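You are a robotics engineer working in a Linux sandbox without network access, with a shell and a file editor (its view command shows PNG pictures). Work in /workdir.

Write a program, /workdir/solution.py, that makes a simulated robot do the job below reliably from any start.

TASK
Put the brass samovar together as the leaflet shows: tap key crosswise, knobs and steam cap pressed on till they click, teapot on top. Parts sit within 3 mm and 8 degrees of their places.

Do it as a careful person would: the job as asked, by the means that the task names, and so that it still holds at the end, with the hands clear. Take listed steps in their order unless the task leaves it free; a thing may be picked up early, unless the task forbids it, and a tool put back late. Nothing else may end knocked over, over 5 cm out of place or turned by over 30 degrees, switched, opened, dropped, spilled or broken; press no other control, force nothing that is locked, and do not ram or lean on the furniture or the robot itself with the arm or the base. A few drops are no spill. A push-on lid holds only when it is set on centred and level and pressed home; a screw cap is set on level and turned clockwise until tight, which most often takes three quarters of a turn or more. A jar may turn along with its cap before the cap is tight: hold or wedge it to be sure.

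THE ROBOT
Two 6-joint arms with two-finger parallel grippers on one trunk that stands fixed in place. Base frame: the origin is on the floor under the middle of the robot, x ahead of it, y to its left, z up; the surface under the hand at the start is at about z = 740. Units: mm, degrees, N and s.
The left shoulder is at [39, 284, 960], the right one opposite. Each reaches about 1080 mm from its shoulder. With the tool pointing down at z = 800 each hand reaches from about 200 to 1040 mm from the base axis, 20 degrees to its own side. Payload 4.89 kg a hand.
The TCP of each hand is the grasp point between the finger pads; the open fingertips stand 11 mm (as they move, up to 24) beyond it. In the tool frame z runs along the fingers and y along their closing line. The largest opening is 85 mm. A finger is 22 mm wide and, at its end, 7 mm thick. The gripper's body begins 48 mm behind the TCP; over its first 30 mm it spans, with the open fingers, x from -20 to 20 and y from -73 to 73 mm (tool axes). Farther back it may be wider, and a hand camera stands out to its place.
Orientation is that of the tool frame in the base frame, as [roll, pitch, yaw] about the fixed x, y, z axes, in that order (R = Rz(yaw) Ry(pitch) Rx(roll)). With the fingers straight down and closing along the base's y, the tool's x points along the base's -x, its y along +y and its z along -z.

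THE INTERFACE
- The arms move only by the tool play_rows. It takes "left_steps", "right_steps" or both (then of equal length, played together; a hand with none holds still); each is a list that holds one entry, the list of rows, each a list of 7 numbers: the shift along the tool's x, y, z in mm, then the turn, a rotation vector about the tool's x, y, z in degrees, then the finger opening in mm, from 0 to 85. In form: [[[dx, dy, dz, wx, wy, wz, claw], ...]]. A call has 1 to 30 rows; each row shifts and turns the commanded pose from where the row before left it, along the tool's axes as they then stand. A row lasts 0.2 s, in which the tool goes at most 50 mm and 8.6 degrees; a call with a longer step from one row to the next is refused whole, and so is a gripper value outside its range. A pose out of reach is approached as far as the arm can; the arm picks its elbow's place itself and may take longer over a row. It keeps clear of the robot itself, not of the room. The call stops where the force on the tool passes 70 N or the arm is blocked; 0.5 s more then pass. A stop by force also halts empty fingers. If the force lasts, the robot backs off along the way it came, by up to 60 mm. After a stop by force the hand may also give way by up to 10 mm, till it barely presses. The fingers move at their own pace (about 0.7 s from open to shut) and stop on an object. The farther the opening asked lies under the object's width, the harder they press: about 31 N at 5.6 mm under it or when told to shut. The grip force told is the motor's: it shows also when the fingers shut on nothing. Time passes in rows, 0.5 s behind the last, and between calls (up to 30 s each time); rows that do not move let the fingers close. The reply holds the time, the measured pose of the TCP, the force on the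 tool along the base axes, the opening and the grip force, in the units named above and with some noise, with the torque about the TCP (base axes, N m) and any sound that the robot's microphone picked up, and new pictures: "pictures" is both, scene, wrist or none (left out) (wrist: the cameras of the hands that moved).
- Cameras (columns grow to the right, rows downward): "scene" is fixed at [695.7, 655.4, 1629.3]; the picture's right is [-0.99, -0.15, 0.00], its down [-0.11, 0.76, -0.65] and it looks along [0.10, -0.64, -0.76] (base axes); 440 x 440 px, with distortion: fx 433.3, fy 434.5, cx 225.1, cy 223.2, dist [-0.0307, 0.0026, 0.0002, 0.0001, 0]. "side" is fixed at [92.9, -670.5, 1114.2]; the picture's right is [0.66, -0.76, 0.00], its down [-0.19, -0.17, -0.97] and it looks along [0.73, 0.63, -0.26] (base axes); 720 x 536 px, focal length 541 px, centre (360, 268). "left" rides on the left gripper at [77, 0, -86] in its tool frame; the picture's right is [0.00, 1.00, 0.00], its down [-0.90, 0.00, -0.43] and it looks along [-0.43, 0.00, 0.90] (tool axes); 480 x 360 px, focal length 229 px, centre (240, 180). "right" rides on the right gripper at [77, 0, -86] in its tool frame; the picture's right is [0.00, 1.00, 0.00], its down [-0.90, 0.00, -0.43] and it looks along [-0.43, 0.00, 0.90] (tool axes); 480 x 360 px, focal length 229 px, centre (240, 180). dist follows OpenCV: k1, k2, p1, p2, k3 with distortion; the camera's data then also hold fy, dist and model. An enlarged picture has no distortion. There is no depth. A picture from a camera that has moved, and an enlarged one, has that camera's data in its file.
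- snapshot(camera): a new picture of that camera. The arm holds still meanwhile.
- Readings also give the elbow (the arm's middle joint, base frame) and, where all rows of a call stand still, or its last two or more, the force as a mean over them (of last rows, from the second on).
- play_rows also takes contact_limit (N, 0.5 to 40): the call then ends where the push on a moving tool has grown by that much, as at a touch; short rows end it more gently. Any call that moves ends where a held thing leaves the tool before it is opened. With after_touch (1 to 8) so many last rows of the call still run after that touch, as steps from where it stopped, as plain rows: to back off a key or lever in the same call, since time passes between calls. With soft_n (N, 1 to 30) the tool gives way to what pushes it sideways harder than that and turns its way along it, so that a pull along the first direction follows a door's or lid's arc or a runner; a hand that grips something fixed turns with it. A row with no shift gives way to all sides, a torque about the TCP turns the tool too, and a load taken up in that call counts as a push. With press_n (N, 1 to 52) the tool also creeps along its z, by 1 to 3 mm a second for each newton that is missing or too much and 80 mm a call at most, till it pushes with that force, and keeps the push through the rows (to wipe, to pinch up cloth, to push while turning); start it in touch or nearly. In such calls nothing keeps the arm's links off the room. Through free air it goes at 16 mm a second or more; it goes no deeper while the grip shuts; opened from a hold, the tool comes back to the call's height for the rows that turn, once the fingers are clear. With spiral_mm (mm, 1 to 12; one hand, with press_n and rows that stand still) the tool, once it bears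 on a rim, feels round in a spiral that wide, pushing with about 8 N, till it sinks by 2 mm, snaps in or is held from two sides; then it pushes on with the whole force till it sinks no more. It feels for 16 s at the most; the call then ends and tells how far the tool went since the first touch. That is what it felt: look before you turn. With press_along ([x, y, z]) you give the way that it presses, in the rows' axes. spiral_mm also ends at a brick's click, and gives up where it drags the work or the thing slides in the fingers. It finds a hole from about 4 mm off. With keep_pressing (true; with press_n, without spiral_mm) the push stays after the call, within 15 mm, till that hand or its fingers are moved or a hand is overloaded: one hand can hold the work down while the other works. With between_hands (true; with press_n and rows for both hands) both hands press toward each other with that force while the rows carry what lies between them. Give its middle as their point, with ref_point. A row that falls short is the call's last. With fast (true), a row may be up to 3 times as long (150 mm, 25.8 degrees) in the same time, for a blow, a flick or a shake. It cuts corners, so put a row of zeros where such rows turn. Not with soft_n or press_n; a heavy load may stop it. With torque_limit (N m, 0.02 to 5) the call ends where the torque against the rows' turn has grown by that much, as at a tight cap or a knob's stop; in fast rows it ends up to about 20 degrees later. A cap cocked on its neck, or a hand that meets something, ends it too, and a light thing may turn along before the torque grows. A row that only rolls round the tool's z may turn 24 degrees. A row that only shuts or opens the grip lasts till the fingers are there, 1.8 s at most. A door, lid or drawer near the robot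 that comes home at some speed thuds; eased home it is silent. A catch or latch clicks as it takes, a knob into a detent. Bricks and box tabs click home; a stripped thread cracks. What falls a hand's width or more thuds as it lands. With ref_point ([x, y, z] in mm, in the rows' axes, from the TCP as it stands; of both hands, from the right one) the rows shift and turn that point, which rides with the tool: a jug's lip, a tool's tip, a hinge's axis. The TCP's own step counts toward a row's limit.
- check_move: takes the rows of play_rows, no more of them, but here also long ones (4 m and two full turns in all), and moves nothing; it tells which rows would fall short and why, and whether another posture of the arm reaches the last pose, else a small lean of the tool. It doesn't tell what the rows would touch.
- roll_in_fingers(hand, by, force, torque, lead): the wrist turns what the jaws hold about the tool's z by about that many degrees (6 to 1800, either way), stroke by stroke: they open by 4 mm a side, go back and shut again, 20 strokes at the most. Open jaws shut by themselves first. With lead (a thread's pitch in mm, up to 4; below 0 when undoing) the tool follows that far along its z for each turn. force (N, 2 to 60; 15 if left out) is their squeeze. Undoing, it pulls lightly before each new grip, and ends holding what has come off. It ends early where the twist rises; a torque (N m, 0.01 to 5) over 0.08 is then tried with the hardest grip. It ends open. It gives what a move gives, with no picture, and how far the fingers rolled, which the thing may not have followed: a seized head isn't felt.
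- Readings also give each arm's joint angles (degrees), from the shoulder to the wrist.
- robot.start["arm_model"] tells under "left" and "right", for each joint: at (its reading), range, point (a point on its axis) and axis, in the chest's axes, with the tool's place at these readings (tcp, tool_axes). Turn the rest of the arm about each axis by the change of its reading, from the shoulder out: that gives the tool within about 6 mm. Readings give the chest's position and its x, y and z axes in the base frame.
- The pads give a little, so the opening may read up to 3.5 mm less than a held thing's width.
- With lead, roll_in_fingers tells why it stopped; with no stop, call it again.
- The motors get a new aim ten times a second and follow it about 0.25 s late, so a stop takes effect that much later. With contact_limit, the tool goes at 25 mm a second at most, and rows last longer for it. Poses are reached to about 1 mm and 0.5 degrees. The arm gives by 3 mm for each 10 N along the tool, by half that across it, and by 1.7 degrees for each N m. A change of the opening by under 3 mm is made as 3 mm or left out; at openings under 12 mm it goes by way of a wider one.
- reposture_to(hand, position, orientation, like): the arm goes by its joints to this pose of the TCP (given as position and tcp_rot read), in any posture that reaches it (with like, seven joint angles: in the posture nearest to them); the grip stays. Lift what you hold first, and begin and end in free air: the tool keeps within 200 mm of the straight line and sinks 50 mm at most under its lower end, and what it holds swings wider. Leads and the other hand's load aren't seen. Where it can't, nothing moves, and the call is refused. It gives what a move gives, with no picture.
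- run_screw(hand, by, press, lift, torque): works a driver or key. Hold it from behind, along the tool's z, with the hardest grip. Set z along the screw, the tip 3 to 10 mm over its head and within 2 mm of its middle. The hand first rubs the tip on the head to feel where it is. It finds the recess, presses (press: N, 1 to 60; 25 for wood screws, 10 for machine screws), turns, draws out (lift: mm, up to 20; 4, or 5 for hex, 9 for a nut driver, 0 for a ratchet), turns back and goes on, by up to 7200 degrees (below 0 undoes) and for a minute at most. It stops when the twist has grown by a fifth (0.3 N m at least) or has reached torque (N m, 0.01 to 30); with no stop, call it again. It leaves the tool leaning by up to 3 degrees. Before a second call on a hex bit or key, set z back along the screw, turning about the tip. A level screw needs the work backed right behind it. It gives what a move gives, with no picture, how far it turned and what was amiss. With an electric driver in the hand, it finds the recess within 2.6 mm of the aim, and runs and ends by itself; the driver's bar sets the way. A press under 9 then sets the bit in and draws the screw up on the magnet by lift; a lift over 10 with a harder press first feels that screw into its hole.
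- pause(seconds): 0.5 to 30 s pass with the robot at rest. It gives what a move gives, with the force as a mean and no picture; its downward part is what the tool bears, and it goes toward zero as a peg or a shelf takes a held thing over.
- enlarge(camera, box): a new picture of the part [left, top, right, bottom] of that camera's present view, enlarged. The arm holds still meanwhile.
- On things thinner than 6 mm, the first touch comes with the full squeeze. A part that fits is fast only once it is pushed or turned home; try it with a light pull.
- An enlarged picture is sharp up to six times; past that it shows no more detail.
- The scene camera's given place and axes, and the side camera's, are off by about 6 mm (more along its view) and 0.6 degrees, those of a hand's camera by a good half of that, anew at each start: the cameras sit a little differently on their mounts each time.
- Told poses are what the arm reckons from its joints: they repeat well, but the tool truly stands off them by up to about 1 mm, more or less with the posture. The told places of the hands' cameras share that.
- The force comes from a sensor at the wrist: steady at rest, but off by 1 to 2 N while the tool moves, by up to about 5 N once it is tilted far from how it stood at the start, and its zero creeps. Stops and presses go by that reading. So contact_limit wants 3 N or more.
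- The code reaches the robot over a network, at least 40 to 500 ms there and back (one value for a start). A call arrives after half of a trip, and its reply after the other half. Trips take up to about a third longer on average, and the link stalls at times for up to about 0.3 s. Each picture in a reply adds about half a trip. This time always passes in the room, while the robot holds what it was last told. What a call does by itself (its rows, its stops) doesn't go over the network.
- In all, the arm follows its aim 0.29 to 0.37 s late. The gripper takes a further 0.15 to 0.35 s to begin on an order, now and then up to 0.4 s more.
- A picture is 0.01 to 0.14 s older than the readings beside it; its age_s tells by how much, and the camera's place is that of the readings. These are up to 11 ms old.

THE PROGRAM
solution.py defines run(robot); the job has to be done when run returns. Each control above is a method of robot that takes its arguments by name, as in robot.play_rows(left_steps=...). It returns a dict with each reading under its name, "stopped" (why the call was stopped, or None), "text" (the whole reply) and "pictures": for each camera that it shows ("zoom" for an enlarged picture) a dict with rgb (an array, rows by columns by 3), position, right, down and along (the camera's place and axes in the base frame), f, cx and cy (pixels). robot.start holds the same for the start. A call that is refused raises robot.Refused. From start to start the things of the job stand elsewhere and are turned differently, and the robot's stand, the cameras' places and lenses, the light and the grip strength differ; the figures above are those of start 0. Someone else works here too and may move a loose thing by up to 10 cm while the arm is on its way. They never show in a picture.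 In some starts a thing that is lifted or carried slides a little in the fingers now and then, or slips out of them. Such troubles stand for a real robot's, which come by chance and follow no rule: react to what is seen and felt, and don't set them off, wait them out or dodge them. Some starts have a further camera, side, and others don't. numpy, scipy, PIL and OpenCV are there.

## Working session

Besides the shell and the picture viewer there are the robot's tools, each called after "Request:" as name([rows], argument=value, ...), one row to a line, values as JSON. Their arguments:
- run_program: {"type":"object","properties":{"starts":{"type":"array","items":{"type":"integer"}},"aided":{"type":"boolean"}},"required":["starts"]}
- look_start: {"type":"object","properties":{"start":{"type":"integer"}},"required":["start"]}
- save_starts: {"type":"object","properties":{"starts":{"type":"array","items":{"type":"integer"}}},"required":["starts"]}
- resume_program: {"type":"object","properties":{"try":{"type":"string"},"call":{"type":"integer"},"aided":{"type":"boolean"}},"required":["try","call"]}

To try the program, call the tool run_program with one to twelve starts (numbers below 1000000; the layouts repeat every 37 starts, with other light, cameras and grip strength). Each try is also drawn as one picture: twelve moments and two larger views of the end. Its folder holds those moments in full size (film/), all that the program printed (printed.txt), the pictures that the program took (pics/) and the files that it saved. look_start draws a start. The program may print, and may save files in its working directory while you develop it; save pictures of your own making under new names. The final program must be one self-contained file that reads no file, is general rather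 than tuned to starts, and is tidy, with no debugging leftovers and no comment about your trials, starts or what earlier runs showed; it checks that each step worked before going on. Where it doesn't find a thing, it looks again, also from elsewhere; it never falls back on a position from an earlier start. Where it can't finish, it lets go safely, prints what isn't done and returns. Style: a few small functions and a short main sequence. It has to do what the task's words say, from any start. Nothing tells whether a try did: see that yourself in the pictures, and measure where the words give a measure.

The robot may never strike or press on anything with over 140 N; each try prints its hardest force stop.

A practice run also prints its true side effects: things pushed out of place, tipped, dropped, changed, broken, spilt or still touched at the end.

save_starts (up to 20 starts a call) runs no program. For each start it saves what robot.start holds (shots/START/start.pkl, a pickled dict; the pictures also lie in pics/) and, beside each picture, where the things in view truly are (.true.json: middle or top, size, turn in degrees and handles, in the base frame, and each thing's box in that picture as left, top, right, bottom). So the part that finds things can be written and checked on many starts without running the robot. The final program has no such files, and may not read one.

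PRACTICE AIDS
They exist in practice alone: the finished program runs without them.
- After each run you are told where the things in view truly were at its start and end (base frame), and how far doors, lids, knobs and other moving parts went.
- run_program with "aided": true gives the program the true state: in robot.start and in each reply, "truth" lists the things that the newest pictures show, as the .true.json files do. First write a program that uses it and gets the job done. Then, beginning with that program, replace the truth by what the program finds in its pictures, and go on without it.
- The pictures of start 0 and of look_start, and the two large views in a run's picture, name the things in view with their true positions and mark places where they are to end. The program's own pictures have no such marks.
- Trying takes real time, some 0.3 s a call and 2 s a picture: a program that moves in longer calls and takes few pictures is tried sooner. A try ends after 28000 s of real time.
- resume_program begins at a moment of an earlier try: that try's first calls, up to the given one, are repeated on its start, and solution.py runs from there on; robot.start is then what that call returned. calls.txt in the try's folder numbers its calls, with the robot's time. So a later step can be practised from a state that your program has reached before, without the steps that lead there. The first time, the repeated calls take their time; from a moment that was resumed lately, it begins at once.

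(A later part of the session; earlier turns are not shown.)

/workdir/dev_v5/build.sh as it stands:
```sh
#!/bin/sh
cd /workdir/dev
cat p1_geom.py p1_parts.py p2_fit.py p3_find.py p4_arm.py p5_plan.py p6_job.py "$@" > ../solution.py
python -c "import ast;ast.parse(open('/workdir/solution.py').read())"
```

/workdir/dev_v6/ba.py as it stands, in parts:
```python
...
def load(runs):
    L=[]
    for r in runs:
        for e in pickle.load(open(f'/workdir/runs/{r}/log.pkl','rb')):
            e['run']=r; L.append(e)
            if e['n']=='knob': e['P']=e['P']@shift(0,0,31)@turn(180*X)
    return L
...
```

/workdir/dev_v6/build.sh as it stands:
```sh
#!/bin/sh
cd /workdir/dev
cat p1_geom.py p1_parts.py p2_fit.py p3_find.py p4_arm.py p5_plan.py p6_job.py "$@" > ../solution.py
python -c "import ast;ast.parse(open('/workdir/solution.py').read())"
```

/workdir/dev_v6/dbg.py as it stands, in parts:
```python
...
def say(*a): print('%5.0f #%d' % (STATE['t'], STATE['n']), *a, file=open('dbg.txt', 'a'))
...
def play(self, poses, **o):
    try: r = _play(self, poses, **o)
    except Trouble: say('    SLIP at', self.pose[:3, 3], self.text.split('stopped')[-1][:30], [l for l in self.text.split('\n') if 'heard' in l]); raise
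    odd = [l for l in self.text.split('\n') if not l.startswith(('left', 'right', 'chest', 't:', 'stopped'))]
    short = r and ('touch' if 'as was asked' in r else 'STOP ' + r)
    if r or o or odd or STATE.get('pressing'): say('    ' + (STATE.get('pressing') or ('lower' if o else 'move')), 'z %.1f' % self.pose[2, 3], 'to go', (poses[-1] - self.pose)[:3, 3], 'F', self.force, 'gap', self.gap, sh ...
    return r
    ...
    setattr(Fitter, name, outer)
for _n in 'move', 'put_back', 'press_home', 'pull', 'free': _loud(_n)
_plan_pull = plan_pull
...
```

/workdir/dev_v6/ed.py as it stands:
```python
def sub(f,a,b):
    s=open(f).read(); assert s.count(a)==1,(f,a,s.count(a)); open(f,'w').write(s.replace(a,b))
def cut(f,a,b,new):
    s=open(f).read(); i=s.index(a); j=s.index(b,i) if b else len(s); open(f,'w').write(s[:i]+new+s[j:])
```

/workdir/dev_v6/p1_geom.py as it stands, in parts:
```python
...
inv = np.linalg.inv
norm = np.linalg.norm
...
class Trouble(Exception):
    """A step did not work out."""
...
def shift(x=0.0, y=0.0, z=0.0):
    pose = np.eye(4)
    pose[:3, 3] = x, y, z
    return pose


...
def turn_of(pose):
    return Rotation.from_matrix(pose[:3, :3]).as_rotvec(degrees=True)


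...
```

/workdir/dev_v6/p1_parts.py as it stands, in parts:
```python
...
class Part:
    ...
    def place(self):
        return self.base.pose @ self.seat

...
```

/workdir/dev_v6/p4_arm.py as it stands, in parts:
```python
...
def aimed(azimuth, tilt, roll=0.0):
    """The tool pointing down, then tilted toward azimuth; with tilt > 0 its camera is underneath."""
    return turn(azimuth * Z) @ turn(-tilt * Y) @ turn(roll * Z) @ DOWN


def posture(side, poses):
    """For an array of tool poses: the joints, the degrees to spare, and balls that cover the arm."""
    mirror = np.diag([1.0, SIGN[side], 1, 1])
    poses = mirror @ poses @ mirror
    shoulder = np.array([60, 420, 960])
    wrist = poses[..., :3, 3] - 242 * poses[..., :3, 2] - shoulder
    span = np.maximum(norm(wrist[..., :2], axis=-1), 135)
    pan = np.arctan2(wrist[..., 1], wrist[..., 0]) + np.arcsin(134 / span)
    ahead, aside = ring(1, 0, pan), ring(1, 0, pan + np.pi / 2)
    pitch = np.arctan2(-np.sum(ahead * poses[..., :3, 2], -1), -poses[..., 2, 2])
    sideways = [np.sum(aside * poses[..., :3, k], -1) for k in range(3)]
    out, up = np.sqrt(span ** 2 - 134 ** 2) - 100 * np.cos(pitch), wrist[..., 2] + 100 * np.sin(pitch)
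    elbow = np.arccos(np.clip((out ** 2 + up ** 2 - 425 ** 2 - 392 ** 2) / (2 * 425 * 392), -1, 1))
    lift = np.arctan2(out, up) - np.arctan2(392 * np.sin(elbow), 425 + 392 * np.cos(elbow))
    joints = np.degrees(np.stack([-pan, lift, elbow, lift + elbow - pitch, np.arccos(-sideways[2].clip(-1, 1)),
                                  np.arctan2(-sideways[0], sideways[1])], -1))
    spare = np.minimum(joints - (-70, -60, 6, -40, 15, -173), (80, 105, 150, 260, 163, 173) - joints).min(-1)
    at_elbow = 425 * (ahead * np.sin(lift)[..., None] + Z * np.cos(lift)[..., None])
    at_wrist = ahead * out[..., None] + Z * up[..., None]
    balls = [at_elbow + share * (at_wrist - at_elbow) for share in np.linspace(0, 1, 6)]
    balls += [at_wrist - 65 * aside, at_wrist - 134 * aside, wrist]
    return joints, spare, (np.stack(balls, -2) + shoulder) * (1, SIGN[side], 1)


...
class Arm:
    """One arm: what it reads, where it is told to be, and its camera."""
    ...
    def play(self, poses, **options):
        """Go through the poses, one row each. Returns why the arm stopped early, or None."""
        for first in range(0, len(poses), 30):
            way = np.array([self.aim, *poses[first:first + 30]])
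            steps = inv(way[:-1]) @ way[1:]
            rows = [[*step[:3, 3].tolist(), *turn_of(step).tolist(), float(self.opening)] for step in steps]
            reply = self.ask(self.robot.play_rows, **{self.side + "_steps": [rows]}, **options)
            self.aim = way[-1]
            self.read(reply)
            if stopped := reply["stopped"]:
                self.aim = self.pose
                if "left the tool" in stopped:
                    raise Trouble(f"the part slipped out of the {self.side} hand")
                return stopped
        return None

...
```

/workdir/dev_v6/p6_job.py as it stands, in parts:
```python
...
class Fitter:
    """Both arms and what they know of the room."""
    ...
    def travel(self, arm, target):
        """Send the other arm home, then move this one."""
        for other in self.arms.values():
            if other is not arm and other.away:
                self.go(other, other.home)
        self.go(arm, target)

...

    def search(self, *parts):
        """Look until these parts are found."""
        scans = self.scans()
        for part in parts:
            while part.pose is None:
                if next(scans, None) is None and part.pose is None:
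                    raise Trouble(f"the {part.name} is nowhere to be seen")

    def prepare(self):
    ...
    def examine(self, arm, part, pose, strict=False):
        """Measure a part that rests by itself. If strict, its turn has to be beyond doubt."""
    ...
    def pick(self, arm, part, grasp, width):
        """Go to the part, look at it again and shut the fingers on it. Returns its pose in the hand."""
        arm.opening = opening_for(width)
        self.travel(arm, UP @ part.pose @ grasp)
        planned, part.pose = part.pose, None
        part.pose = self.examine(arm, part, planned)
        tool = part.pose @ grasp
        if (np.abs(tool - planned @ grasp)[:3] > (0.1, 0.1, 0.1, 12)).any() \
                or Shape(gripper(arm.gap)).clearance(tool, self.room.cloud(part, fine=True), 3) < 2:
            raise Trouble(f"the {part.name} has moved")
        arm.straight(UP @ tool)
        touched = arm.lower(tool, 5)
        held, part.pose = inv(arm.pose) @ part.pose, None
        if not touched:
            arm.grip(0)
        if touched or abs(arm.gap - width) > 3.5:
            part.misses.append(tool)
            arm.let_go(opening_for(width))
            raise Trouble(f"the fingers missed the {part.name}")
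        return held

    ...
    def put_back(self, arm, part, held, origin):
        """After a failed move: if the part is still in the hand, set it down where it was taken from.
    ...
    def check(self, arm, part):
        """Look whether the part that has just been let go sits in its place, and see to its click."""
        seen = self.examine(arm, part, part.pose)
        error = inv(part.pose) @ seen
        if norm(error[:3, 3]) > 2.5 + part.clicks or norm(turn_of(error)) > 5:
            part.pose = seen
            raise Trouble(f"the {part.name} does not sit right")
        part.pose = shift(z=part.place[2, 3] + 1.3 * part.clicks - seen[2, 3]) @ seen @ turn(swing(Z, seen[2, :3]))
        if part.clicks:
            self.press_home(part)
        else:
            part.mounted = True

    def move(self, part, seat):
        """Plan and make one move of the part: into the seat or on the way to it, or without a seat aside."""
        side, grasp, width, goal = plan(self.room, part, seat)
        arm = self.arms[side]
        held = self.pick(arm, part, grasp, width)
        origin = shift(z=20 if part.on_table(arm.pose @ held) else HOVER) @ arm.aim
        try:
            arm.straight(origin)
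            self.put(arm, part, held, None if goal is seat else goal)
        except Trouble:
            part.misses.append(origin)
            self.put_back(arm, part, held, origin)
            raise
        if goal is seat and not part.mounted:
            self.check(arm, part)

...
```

View /tmp/m.png

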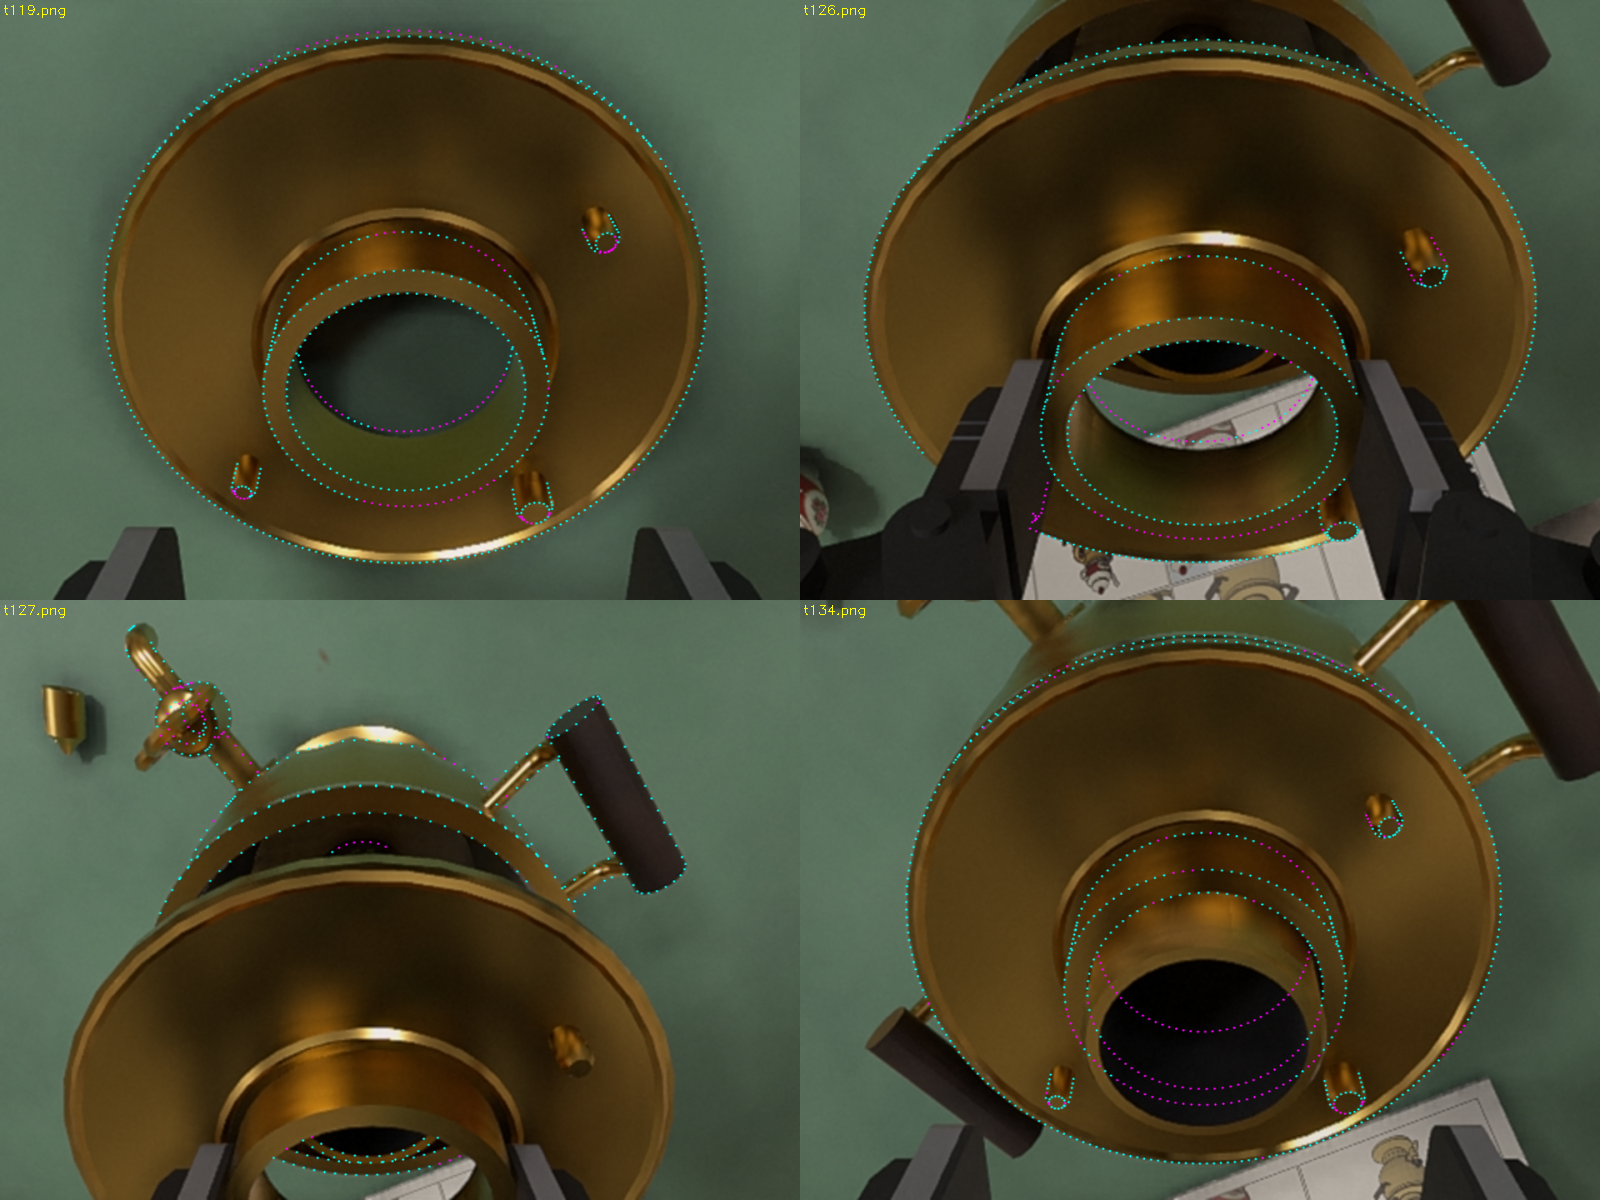

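```bash
cd /workdir/dev; cat > tchk.py <<'E'
from lib import *
import collections
D=collections.defaultdict(list)
for f in sorted(glob.glob('/workdir/runs/03[459]_*/log.pkl')+glob.glob('/workdir/runs/041_*/log.pkl')):
    L=[e for e in pickle.load(open(f,'rb')) if e['kind']=='put  ']
    first={}
    for e in L:
        k=(e['n']); 
        if k not in first: first[k]=[e['name'],e['pose'],e['got']]
        else: first[k][2]=e['got']
    for n,(name,a,b) in first.items():
        E=inv(a)@b; D[name].append((norm(E[:3,3]),norm(turn_of(E)),f.split('/')[-2],n))
for k,v in D.items():
    a=np.array([x[:2] for x in v]); print('%-11s'%k,len(v),'shift',np.percentile(a[:,0],[50,90,100]),'turn',np.sort(a[:,1])[-6:],np.median(a[:,1]).round(1))
E
python tchk.py
```

```text
grate       31 shift [0.89 1.4  1.86] turn [0.23 0.27 0.27 0.33 0.4  0.77] 0.1
urn         31 shift [1.04 1.41 1.54] turn [0.3  0.32 0.32 0.41 0.43 0.47] 0.2
tap key     33 shift [0.73 1.5  2.2 ] turn [0.54 0.58 0.59 0.62 1.88 6.5 ] 0.4
lid         31 shift [0.87 1.22 1.66] turn [0.48 0.57 0.63 0.84 0.87 1.1 ] 0.4
crown       30 shift [1.03 1.23 1.46] turn [0.22 0.22 0.28 0.3  0.3  0.45] 0.1
teapot      31 shift [1.48 2.13 2.21] turn [0.73 0.85 0.86 1.12 1.22 1.22] 0.5
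teapot lid  30 shift [1.01 1.39 1.61] turn [0.27 0.28 0.28 0.29 0.32 0.61] 0.2
steam cap   10 shift [1.73 2.04 2.05] turn [0.17 0.2  0.21 0.23 0.31 0.43] 0.2
right knob  4 shift [1.63 2.21 2.43] turn [0.18 0.22 0.28 0.8 ] 0.3
```

```bash
cd /workdir/dev && python - <<'E'
from ed import *
sub('p4_arm.py',"joints - (-70, -60, 6, -40, 15, -173), (80, 105, 150, 260, 163, 173) - joints","joints - (-70, -60, 6, 25, 15, -173), (80, 105, 150, 230, 147, 173) - joints")
sub('p4_arm.py','''            if stopped := reply["stopped"]:
''','''            if stopped := reply["stopped"] or ("fell short" if "out of reach" in reply["text"] else None):
''')
sub('p6_job.py','''    def search(self, *parts):
        """Look until these parts are found."""
        scans = self.scans()
        for part in parts:
            while part.pose is None:
                if next(scans, None) is None and part.pose is None:
                    raise Trouble(f"the {part.name} is nowhere to be seen")
''','''    def look_in_seat(self, part):
        """Look whether a part that does not show on the table is in its seat."""
        with suppress(Trouble):
            if part.base and part.base.pose is not None:
                arm = self.arms["left" if part.place[1, 3] > 0 else "right"]
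                arm.opening = 85
                self.travel(arm, shift(*part.place[:3, 3] + (2 * part.box.half[2] + 70) * Z) @ aimed(0, 15))
                part.pose = self.examine(arm, part, part.place)
        if part.pose is None:
            raise Trouble(f"the {part.name} is nowhere to be seen")

    def search(self, *parts):
        """Look until these parts are found."""
        scans = self.scans()
        for part in parts:
            while part.pose is None:
                if next(scans, None) is None and part.pose is None:
                    self.look_in_seat(part)
''')
sub('p6_job.py','''            part.misses.append(tool)
            arm.let_go''','''            arm.let_go''')
sub('p6_job.py','''        held = self.pick(arm, part, grasp, width)
''','''        part.misses.append(part.pose @ grasp)
        held = self.pick(arm, part, grasp, width)
''')
sub('p6_job.py','''            part.misses.append(origin)
            self.put_back(arm, part, held, origin)
            raise
''','''            self.put_back(arm, part, held, origin)
            raise
        part.misses.pop()
''')
sub('p6_job.py',"norm(turn_of(error)) > 5:","norm(turn_of(error)) > 3:")
sub('dbg.py',"if not l.startswith(('left', 'right', 'chest', 't:', 'stopped'))]","if 'reach' in l or not l.startswith(('left', 'right', 'chest', 't:', 'stopped'))]")
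sub('dbg.py',"'pull', 'free':","'pull', 'free', 'look_in_seat':")
E
cat > inject_seat.py <<'E'

# ======== fault injection: forget each part once, right after it was set in its seat unpressed
_put2, _press2, DONE = Fitter.put, Arm.press, set()
def put(self, arm, part, held, goal):
    forget = goal is None and part.name not in DONE and part.name in ('tap key', 'lid', 'right knob', 'steam cap', 'crown', 'teapot', 'teapot lid', 'grate', 'urn')
    if forget: Arm.press = lambda *a: None
    try: _put2(self, arm, part, held, goal)
    finally: Arm.press = _press2
    if forget: DONE.add(part.name); STATE['forget'] = part
Fitter.put = put
_check2 = Fitter.check
def check(self, arm, part):
    if STATE.pop('forget', None) is part:
        part.pose = None; say('FORGET', part.name); raise Trouble('forgotten')
    _check2(self, arm, part)
Fitter.check = check
E
./build.sh dbg.py inject_seat.py
```

```text
(no output)
```

Request:
run_program(starts=[24,235])

```text
start 24: the program ran to its end; ended at 1888 s after 857 calls; force stops 0; side effects: none; picture: runs/050_start24/film.png
truly, at the start (base frame, mm): fire grate middle [646.0, 132.0, 755.0], turned -147.0 degrees; samovar urn middle [1034.0, 285.0, 824.0], turned -32.0 degrees; tap key middle [838.0, 220.0, 768.0], turned -162.0 degrees; samovar lid middle [782.0, -119.0, 753.0], turned -80.0 degrees; samovar crown middle [671.0, -368.0, 756.0], turned 121.0 degrees; small teapot middle [870.0, -325.0, 773.0], turned -42.0 degrees; small teapot lid middle [785.0, 447.0, 755.0], turned -31.0 degrees; lid knob middle [730.0, 257.0, 751.0], turned 51.0 degrees; lid knob middle [731.0, 127.0, 751.0], turned 2.0 degrees; steam cap middle [688.0, 33.0, 748.0], turned -51.0 degrees; key block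 middle [655.0, 330.0, 753.0], turned -90.0 degrees; samovar stand middle [820.0, 100.0, 767.0], turned -90.0 degrees
truly, at the end (base frame, mm): fire grate middle [819.0, 100.0, 785.0], turned -136.0 degrees; samovar urn middle [793.0, 99.0, 865.0], turned -89.0 degrees; tap key middle [732.0, 99.0, 848.0], turned -89.0 degrees; samovar lid middle [821.0, 100.0, 918.0], turned -89.0 degrees; samovar crown middle [822.0, 99.0, 951.0], turned 61.0 degrees; small teapot middle [823.0, 99.0, 986.0], turned -90.0 degrees; small teapot lid middle [823.0, 99.0, 1027.0], turned -60.0 degrees; lid knob middle [820.0, 148.0, 931.0], turned 130.0 degrees; lid knob middle [821.0, 52.0, 931.0], turned -148.0 degrees; steam cap middle [869.0, 101.0, 928.0], turned -52.0 degrees; key block middle [655.0, 330.0, 753.0], turned -90.0 degrees

start 235: the program ran to its end; ended at 2048 s after 828 calls; force stops 0; side effects: none; picture: runs/050_start235/film.png
truly, at the start (base frame, mm): fire grate middle [627.0, 7.0, 755.0], turned 34.0 degrees; samovar urn middle [1014.0, 242.0, 824.0], turned 177.0 degrees; tap key middle [717.0, 48.0, 768.0], turned 131.0 degrees; samovar lid middle [877.0, -143.0, 753.0], turned 179.0 degrees; samovar crown middle [667.0, -371.0, 756.0], turned -17.0 degrees; small teapot middle [879.0, -449.0, 773.0], turned -150.0 degrees; small teapot lid middle [735.0, 184.0, 755.0], turned -150.0 degrees; lid knob middle [757.0, -151.0, 751.0], turned -176.0 degrees; lid knob middle [933.0, -246.0, 751.0], turned 95.0 degrees; steam cap middle [781.0, -93.0, 748.0], turned -142.0 degrees; key block middle [655.0, 230.0, 753.0], turned -90.0 degrees; samovar stand middle [820.0, 0.0, 767.0], turned -90.0 degrees
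truly, at the end (base frame, mm): fire grate middle [819.0, 0.0, 785.0], turned 4.0 degrees; samovar urn middle [792.0, -1.0, 865.0], turned -90.0 degrees; tap key middle [731.0, -1.0, 848.0], turned 89.0 degrees; samovar lid middle [820.0, -2.0, 918.0], turned -90.0 degrees; samovar crown middle [821.0, -1.0, 951.0], turned 134.0 degrees; small teapot middle [820.0, -1.0, 986.0], turned -90.0 degrees; small teapot lid middle [820.0, -2.0, 1027.0], turned -61.0 degrees; lid knob middle [820.0, 46.0, 931.0], turned 111.0 degrees; lid knob middle [820.0, -50.0, 931.0], turned -145.0 degrees; steam cap middle [868.0, -2.0, 928.0], turned -180.0 degrees
```

```bash
cd /workdir/runs; for r in 050_start24 050_start235; do echo == $r; grep -E "FORGET|TROUBLE|^ *[0-9]+ #[0-9]+ DO|PLAN|reach|SLIP|blob.*tilt" $r/dbg.txt | sed -n '14,200p' | cut -c1-150; done | head -150
```

```text
== 050_start24
   86 #51 FORGET grate
   86 #51 TROUBLE in move : forgotten
  160 #90 DO look_in_seat
  170 #93 PLAN grate left w 12 SEAT az-73 tilt0 q6 -7 sp49 -> az9 tilt0 q6 24 sp49 25.2s
  225 #107 PLAN right knob left w 21.8 ('rest', array([795.5, 340.2, 750.9]), 0) az-179 tilt0 q6 14 sp57 -> az90 tilt0 q6 -4 sp57 3.5s
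  263 #119 PLAN urn left w 44.8 SEAT az-2 tilt30 q6 -3 sp28 -> az-60 tilt30 q6 -50 sp51 0.2s
  298 #132 FORGET urn
  298 #132 TROUBLE in move : forgotten
  447 #217 DO look_in_seat
  456 #220 PLAN urn left w 44.8 SEAT az-20 tilt10 q6 -7 sp56 -> az-20 tilt10 q6 -7 sp56 0.2s
  474 #226     SLIP at [816.5  99.9 998.9]  in row 6 (left hand): the hel []
  474 #226 DO put_back
  480 #230 TROUBLE in move : the part slipped out of the left hand
  480 #230 PLAN urn left w 44.8 SEAT az-1 tilt10 q6 13 sp54 -> az0 tilt10 q6 14 sp55 0.2s
  512 #244 PLAN tap key left w 35 SEAT az-72 tilt30 q6 -74 sp46 -> az0 tilt30 q6 16 sp48 0.3s
  551 #257 FORGET tap key
  551 #257 TROUBLE in move : forgotten
  643 #304 DO look_in_seat
  653 #307 PLAN tap key left w 35 SEAT az0 tilt0 q6 16 sp57 -> az113 tilt0 q6 15 sp57 0.2s
  684 #321 PLAN lid left w 56.8 SEAT az-30 tilt10 q6 -2 sp40 -> az-40 tilt10 q6 -27 sp55 0.3s
  723 #335 FORGET lid
  723 #335 TROUBLE in move : forgotten
  795 #374 DO look_in_seat
  805 #377 PLAN lid left w 56.8 SEAT az-38 tilt10 q6 -27 sp56 -> az-40 tilt10 q6 -27 sp55 3.6s
  846 #392 PLAN left knob left w 21.8 SEAT az51 tilt30 q6 -120 sp30 -> az-50 tilt60 q6 -34 sp31 0.4s
  892 #413 DO press_home
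  914 #424 PLAN right knob left w 21.8 SEAT az0 tilt40 q6 -4 sp33 -> az40 tilt50 q6 -119 sp11 2.9s
  952 #438 FORGET right knob
  952 #438 TROUBLE in move : forgotten
 1028 #476 DO look_in_seat
 1038 #479 PLAN right knob left w 21.8 SEAT az-78 tilt10 q6 114 sp44 -> az-70 tilt10 q6 125 sp46 0.8s
 1082 #501 DO press_home
 1105 #513 PLAN steam cap right w 16.9 ('rest', array([693.4, -88.8, 748.4]), 0) az129 tilt20 q6 -111 sp52 -> az120 tilt20 q6 -112 sp56 12.2s
 1162 #531 PLAN steam cap right w 16.9 ('rest', array([700. , -99.8, 740. ]), 1) az120 tilt60 q6 40 sp27 -> az120 tilt30 q6 -118 sp48 10.6s
 1211 #545 PLAN steam cap left w 16.9 SEAT az-50 tilt10 q6 -21 sp51 -> az-20 tilt10 q6 -8 sp43 0.2s
 1252 #559 FORGET steam cap
 1252 #559 TROUBLE in move : forgotten
 1328 #600 DO look_in_seat
 1338 #603 PLAN steam cap left w 16.9 SEAT az-10 tilt11 q6 3 sp43 -> az-20 tilt10 q6 -7 sp43 9.9s
 1385 #621 PLAN crown right w 74 SEAT az100 tilt20 q6 -117 sp48 -> az30 tilt20 q6 -5 sp37 0.3s
 1437 #642 FORGET crown
 1437 #642 TROUBLE in move : forgotten
 1512 #686 DO look_in_seat
 1516 #688 PLAN crown left w 74 SEAT az-30 tilt10 q6 -17 sp53 -> az-19 tilt10 q6 -6 sp53 0.4s
 1548 #702 PLAN teapot right w 78.6 SEAT az108 tilt20 q6 63 sp46 -> az60 tilt20 q6 144 sp29 0.2s
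 1600 #723 FORGET teapot
 1600 #723 TROUBLE in move : forgotten
 1694 #771 DO look_in_seat
 1698 #773 PLAN teapot left w 47.6 SEAT az-22 tilt10 q6 -7 sp49 -> az-20 tilt10 q6 -6 sp48 0.4s
 1731 #787 PLAN teapot lid left w 16 SEAT az10 tilt10 q6 -3 sp57 -> az-20 tilt10 q6 -7 sp43 0.2s
 1767 #800 FORGET teapot lid
 1767 #800 TROUBLE in move : forgotten
 1838 #838 DO look_in_seat
 1849 #841 PLAN teapot lid left w 16 SEAT az-19 tilt10 q6 -7 sp44 -> az-20 tilt10 q6 -7 sp43 0.4s
== 050_start235
   89 #53 FORGET grate
   89 #53 TROUBLE in move : forgotten
  169 #91 DO look_in_seat
  179 #94 PLAN grate left w 12 SEAT az-10 tilt10 q6 10 sp47 -> az-30 tilt10 q6 -10 sp48 28.2s
  248 #109 PLAN steam cap right w 16.9 ('rest', array([ 773. , -259.8,  748.4]), 0) az-139 tilt0 q6 -24 sp51 -> az90 tilt0 q6 2 sp57 1.9s
  289 #122 PLAN urn left w 44.8 SEAT az-43 tilt30 q6 140 sp31 -> az50 tilt30 q6 -103 sp28 0.8s
  340 #137 FORGET urn
  340 #137 TROUBLE in move : forgotten
  521 #216 DO look_in_seat
  527 #218 PLAN urn left w 44.8 SEAT az-30 tilt10 q6 -10 sp42 -> az-30 tilt10 q6 -10 sp43 0.2s
  568 #233 PLAN tap key left w 4.3 ('rest', array([659.9, 119.9, 740. ]), 1) az-49 tilt20 q6 -31 sp58 -> az-120 tilt20 q6 -113 sp57 3.9s
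  592 #240     SLIP at [717.  151.3 826.5]  in row 9 (left hand): the hel []
  592 #240 DO put_back
  598 #243 TROUBLE in move : the part slipped out of the left hand
  603 #246   blob [735.5  95.7] ('tap key', '[729.8 103.3 767.6]', 'tilt 0 yaw -63')  0.59 0s
  603 #246 PLAN tap key right w 35 SEAT az27 tilt20 q6 2 sp51 -> az-0 tilt20 q6 24 sp49 0.3s
  646 #260 FORGET tap key
  646 #260 TROUBLE in move : forgotten
  763 #306 DO look_in_seat
  774 #309 PLAN tap key right w 35 SEAT az11 tilt0 q6 23 sp57 -> az-166 tilt0 q6 23 sp57 0.2s
  807 #323 PLAN lid right w 56.8 SEAT az174 tilt0 q6 120 sp40 -> az-159 tilt0 q6 40 sp22 19.1s
  872 #337 FORGET lid
  872 #337 TROUBLE in move : forgotten
  951 #376 DO look_in_seat
  962 #379 PLAN lid right w 56.8 SEAT az50 tilt10 q6 -31 sp43 -> az50 tilt10 q6 -31 sp42 3.2s
 1003 #394 PLAN left knob left w 21.8 SEAT az-179 tilt0 q6 35 sp19 -> az-70 tilt90 q6 -0 sp5 3.5s
 1057 #411 PLAN right knob right w 21.8 SEAT az95 tilt40 q6 73 sp29 -> az50 tilt50 q6 -31 sp44 0.3s
 1101 #425 FORGET right knob
 1101 #425 TROUBLE in move : forgotten
 1183 #468 DO look_in_seat
 1193 #471 PLAN right knob right w 21.8 SEAT az88 tilt10 q6 104 sp41 -> az70 tilt10 q6 125 sp45 1.0s
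 1241 #493 PLAN steam cap right w 16.9 ('rest', array([ 773.4, -228.8,  748.4]), 0) az90 tilt0 q6 2 sp57 -> az-150 tilt0 q6 -116 sp57 10.8s
 1285 #505 PLAN steam cap right w 16.9 ('rest', array([ 780. , -239.8,  740. ]), 1) az120 tilt60 q6 30 sp34 -> az50 tilt30 q6 -51 sp50 9.6s
 1332 #518 PLAN steam cap right w 16.9 SEAT az60 tilt20 q6 -61 sp57 -> az20 tilt20 q6 -1 sp44 0.2s
 1364 #531 FORGET steam cap
 1364 #531 TROUBLE in move : forgotten
 1451 #574 DO look_in_seat
 1461 #577 PLAN steam cap right w 16.9 SEAT az-0 tilt21 q6 20 sp40 -> az10 tilt20 q6 9 sp42 12.9s
 1513 #595 PLAN crown right w 74 SEAT az-120 tilt10 q6 116 sp48 -> az30 tilt10 q6 -11 sp40 0.3s
 1552 #609 FORGET crown
 1552 #609 TROUBLE in move : forgotten
 1635 #655 DO look_in_seat
 1645 #658 PLAN crown left w 74 SEAT az-30 tilt20 q6 -10 sp53 -> az-30 tilt20 q6 -10 sp53 0.4s
 1686 #673 PLAN teapot right w 47.6 SEAT az-30 tilt10 q6 20 sp54 -> az30 tilt10 q6 -11 sp35 0.2s
 1741 #694 FORGET teapot
 1741 #694 TROUBLE in move : forgotten
 1834 #736 DO look_in_seat
 1844 #739 PLAN teapot right w 47.6 SEAT az29 tilt20 q6 -10 sp47 -> az30 tilt20 q6 -11 sp48 0.3s
 1879 #753 PLAN teapot lid left w 16 SEAT az-110 tilt20 q6 -110 sp56 -> az-30 tilt20 q6 -10 sp47 0.3s
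 1922 #767 FORGET teapot lid
 1922 #767 TROUBLE in move : forgotten
 2002 #810 DO look_in_seat
 2006 #812 PLAN teapot lid right w 16 SEAT az20 tilt20 q6 0 sp47 -> az30 tilt20 q6 -11 sp47 0.3s
```

```bash
cd /workdir/dev && ./build.sh dbg.py; export OMP_NUM_THREADS=1 OPENBLAS_NUM_THREADS=1; (timeout 1500 python mc.py 0 16 "grate" "tap key" "right knob" "crown" > /tmp/a.txt 2>&1 &  timeout 1500 python mc.py 0 16 "steam cap" "teapot" "teapot lid" "urn" > /tmp/b.txt 2>&1; wait); cat /tmp/a.txt /tmp/b.txt
```

```text
Still running in the background as job /tmp/bash_jobs.1000/7b72785f7d73 (pid 16653).
```

```bash
cat /tmp/a.txt /tmp/b.txt | cut -c1-200
```

```text
grate 16 of 16 legs 1.8 max 11s
   tap key 1 FAIL (101, 0) at [787. -72.] rel [-84. -21.] az -68 NOPULL 14s
   tap key 13 OK (69, 90) at [756.  76.] rel [-63.  77.] az -152 aside:teapot lid161 pull70@150(az-120/45) r4>0 l35>seat 9s
   tap key 15 FAIL (69, 90) at [746. -90.] rel [-127.   10.] az 26 aside:right knob35 aside:left knob197 pull130@75(az-60/25) pull130@15(az-105/25) pull130@45(az-60/25) pull130@120(az-60/25) pull130@1
tap key 14 of 16 legs 2.4 max 25s
right knob 16 of 16 legs 1.7 max 68s
crown 16 of 16 legs 1.6 max 65s
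   steam cap 0 OK (130, 0) at [777. -42.] rel [-94.   8.] az 113 pull130@-105(az15/45) r17>90 r17>0 r17>seat 40s
   steam cap 8 OK (90, 0) at [787. -19.] rel [-33. -68.] az 133 pull130@-75(az60/55) r17>90 r17>0 r17>seat 37s
   steam cap 10 OK (130, 0) at [769. -56.] rel [-51. -56.] az 5 pull130@-120(az30/45) r17>90 r17>0 r17>seat 33s
   steam cap 12 FAIL (90, 0) at [958. -33.] rel [87. 18.] az -54 NOPULL 10s
   steam cap 13 OK (130, 0) at [927.  -4.] rel [108.  -3.] az 148 pull130@75(az-90/55) l17>90 l17>0 l17>seat 28s
   steam cap 15 OK (130, 0) at [ 825. -172.] rel [-49. -72.] az 26 pull130@-150(az15/45) r17>90 r17>0 r17>seat 28s
steam cap 15 of 16 legs 3.2 max 40s
   teapot 0 OK (124, -21) at [ 954. -286.] rel [  83. -235.] az 113 pull130@-165(az0/0) r79>180 r79>60 r79>seat 13s
   teapot 7 OK (124, 201) at [ 813. -115.] rel [  -8. -114.] az -72 pull130@-105(az15/45) r79>180 r79>60 l48>seat 21s
   teapot 13 OK (124, -21) at [862. -87.] rel [ 43. -86.] az -152 pull130@-120(az90/55) r79>180 r79>60 l48>seat 13s
teapot 16 of 16 legs 2.8 max 22s
teapot lid 16 of 16 legs 1.6 max 54s
   urn 1 FAIL (61, 78) at [932. 102.] rel [ 61. 153.] az 18 pull70@75(az-75/25) pull70@90(az-75/25) pull70@-90(az-75/25) pull70@90(az-75/25) pull70@-90(az-75/25) pull70@90(az-75/25) pull70@-90(az-75/2
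   urn 2 FAIL (116, -30) at [882.  76.] rel [ 12. 126.] az -81 pull70@105(az-45/25) pull70@90(az0/0) pull70@90(az0/0) pull70@-90(az0/0) pull70@90(az0/0) pull70@-90(az0/0) pull70@90(az0/0) pull70@-90(a
   urn 4 OK (62, 120) at [935. 233.] rel [114. 184.] az 39 aside:tap key105 pull130@120(az-75/25) l45>0 l45>seat 14s
   urn 7 OK (116, 30) at [865. 171.] rel [ 44. 172.] az -88 pull70@135(az0/0) pull70@90(az0/0) l45>0 l45>seat 21s
   urn 12 FAIL (62, -120) at [911.  24.] rel [40. 75.] az -54 pull130@105(az-60/25) pull70@75(az-90/25) pull70@-120(az-75/25) pull130@75(az0/0) pull130@-105(az-75/25) pull130@75(az0/0) pull130@-105(az
   urn 14 FAIL (88, -153) at [867. 177.] rel [ 47. 178.] az -12 pull70@135(az0/0) pull130@105(az0/0) pull70@90(az0/0) pull70@-90(az0/0) pull70@90(az0/0) pull70@-90(az0/0) pull70@90(az0/0) pull70@-90(a
   urn 15 FAIL (116, 30) at [1073.  119.] rel [199. 219.] az -15 NOPULL 10s
urn 11 of 16 legs 3.8 max 56s
```

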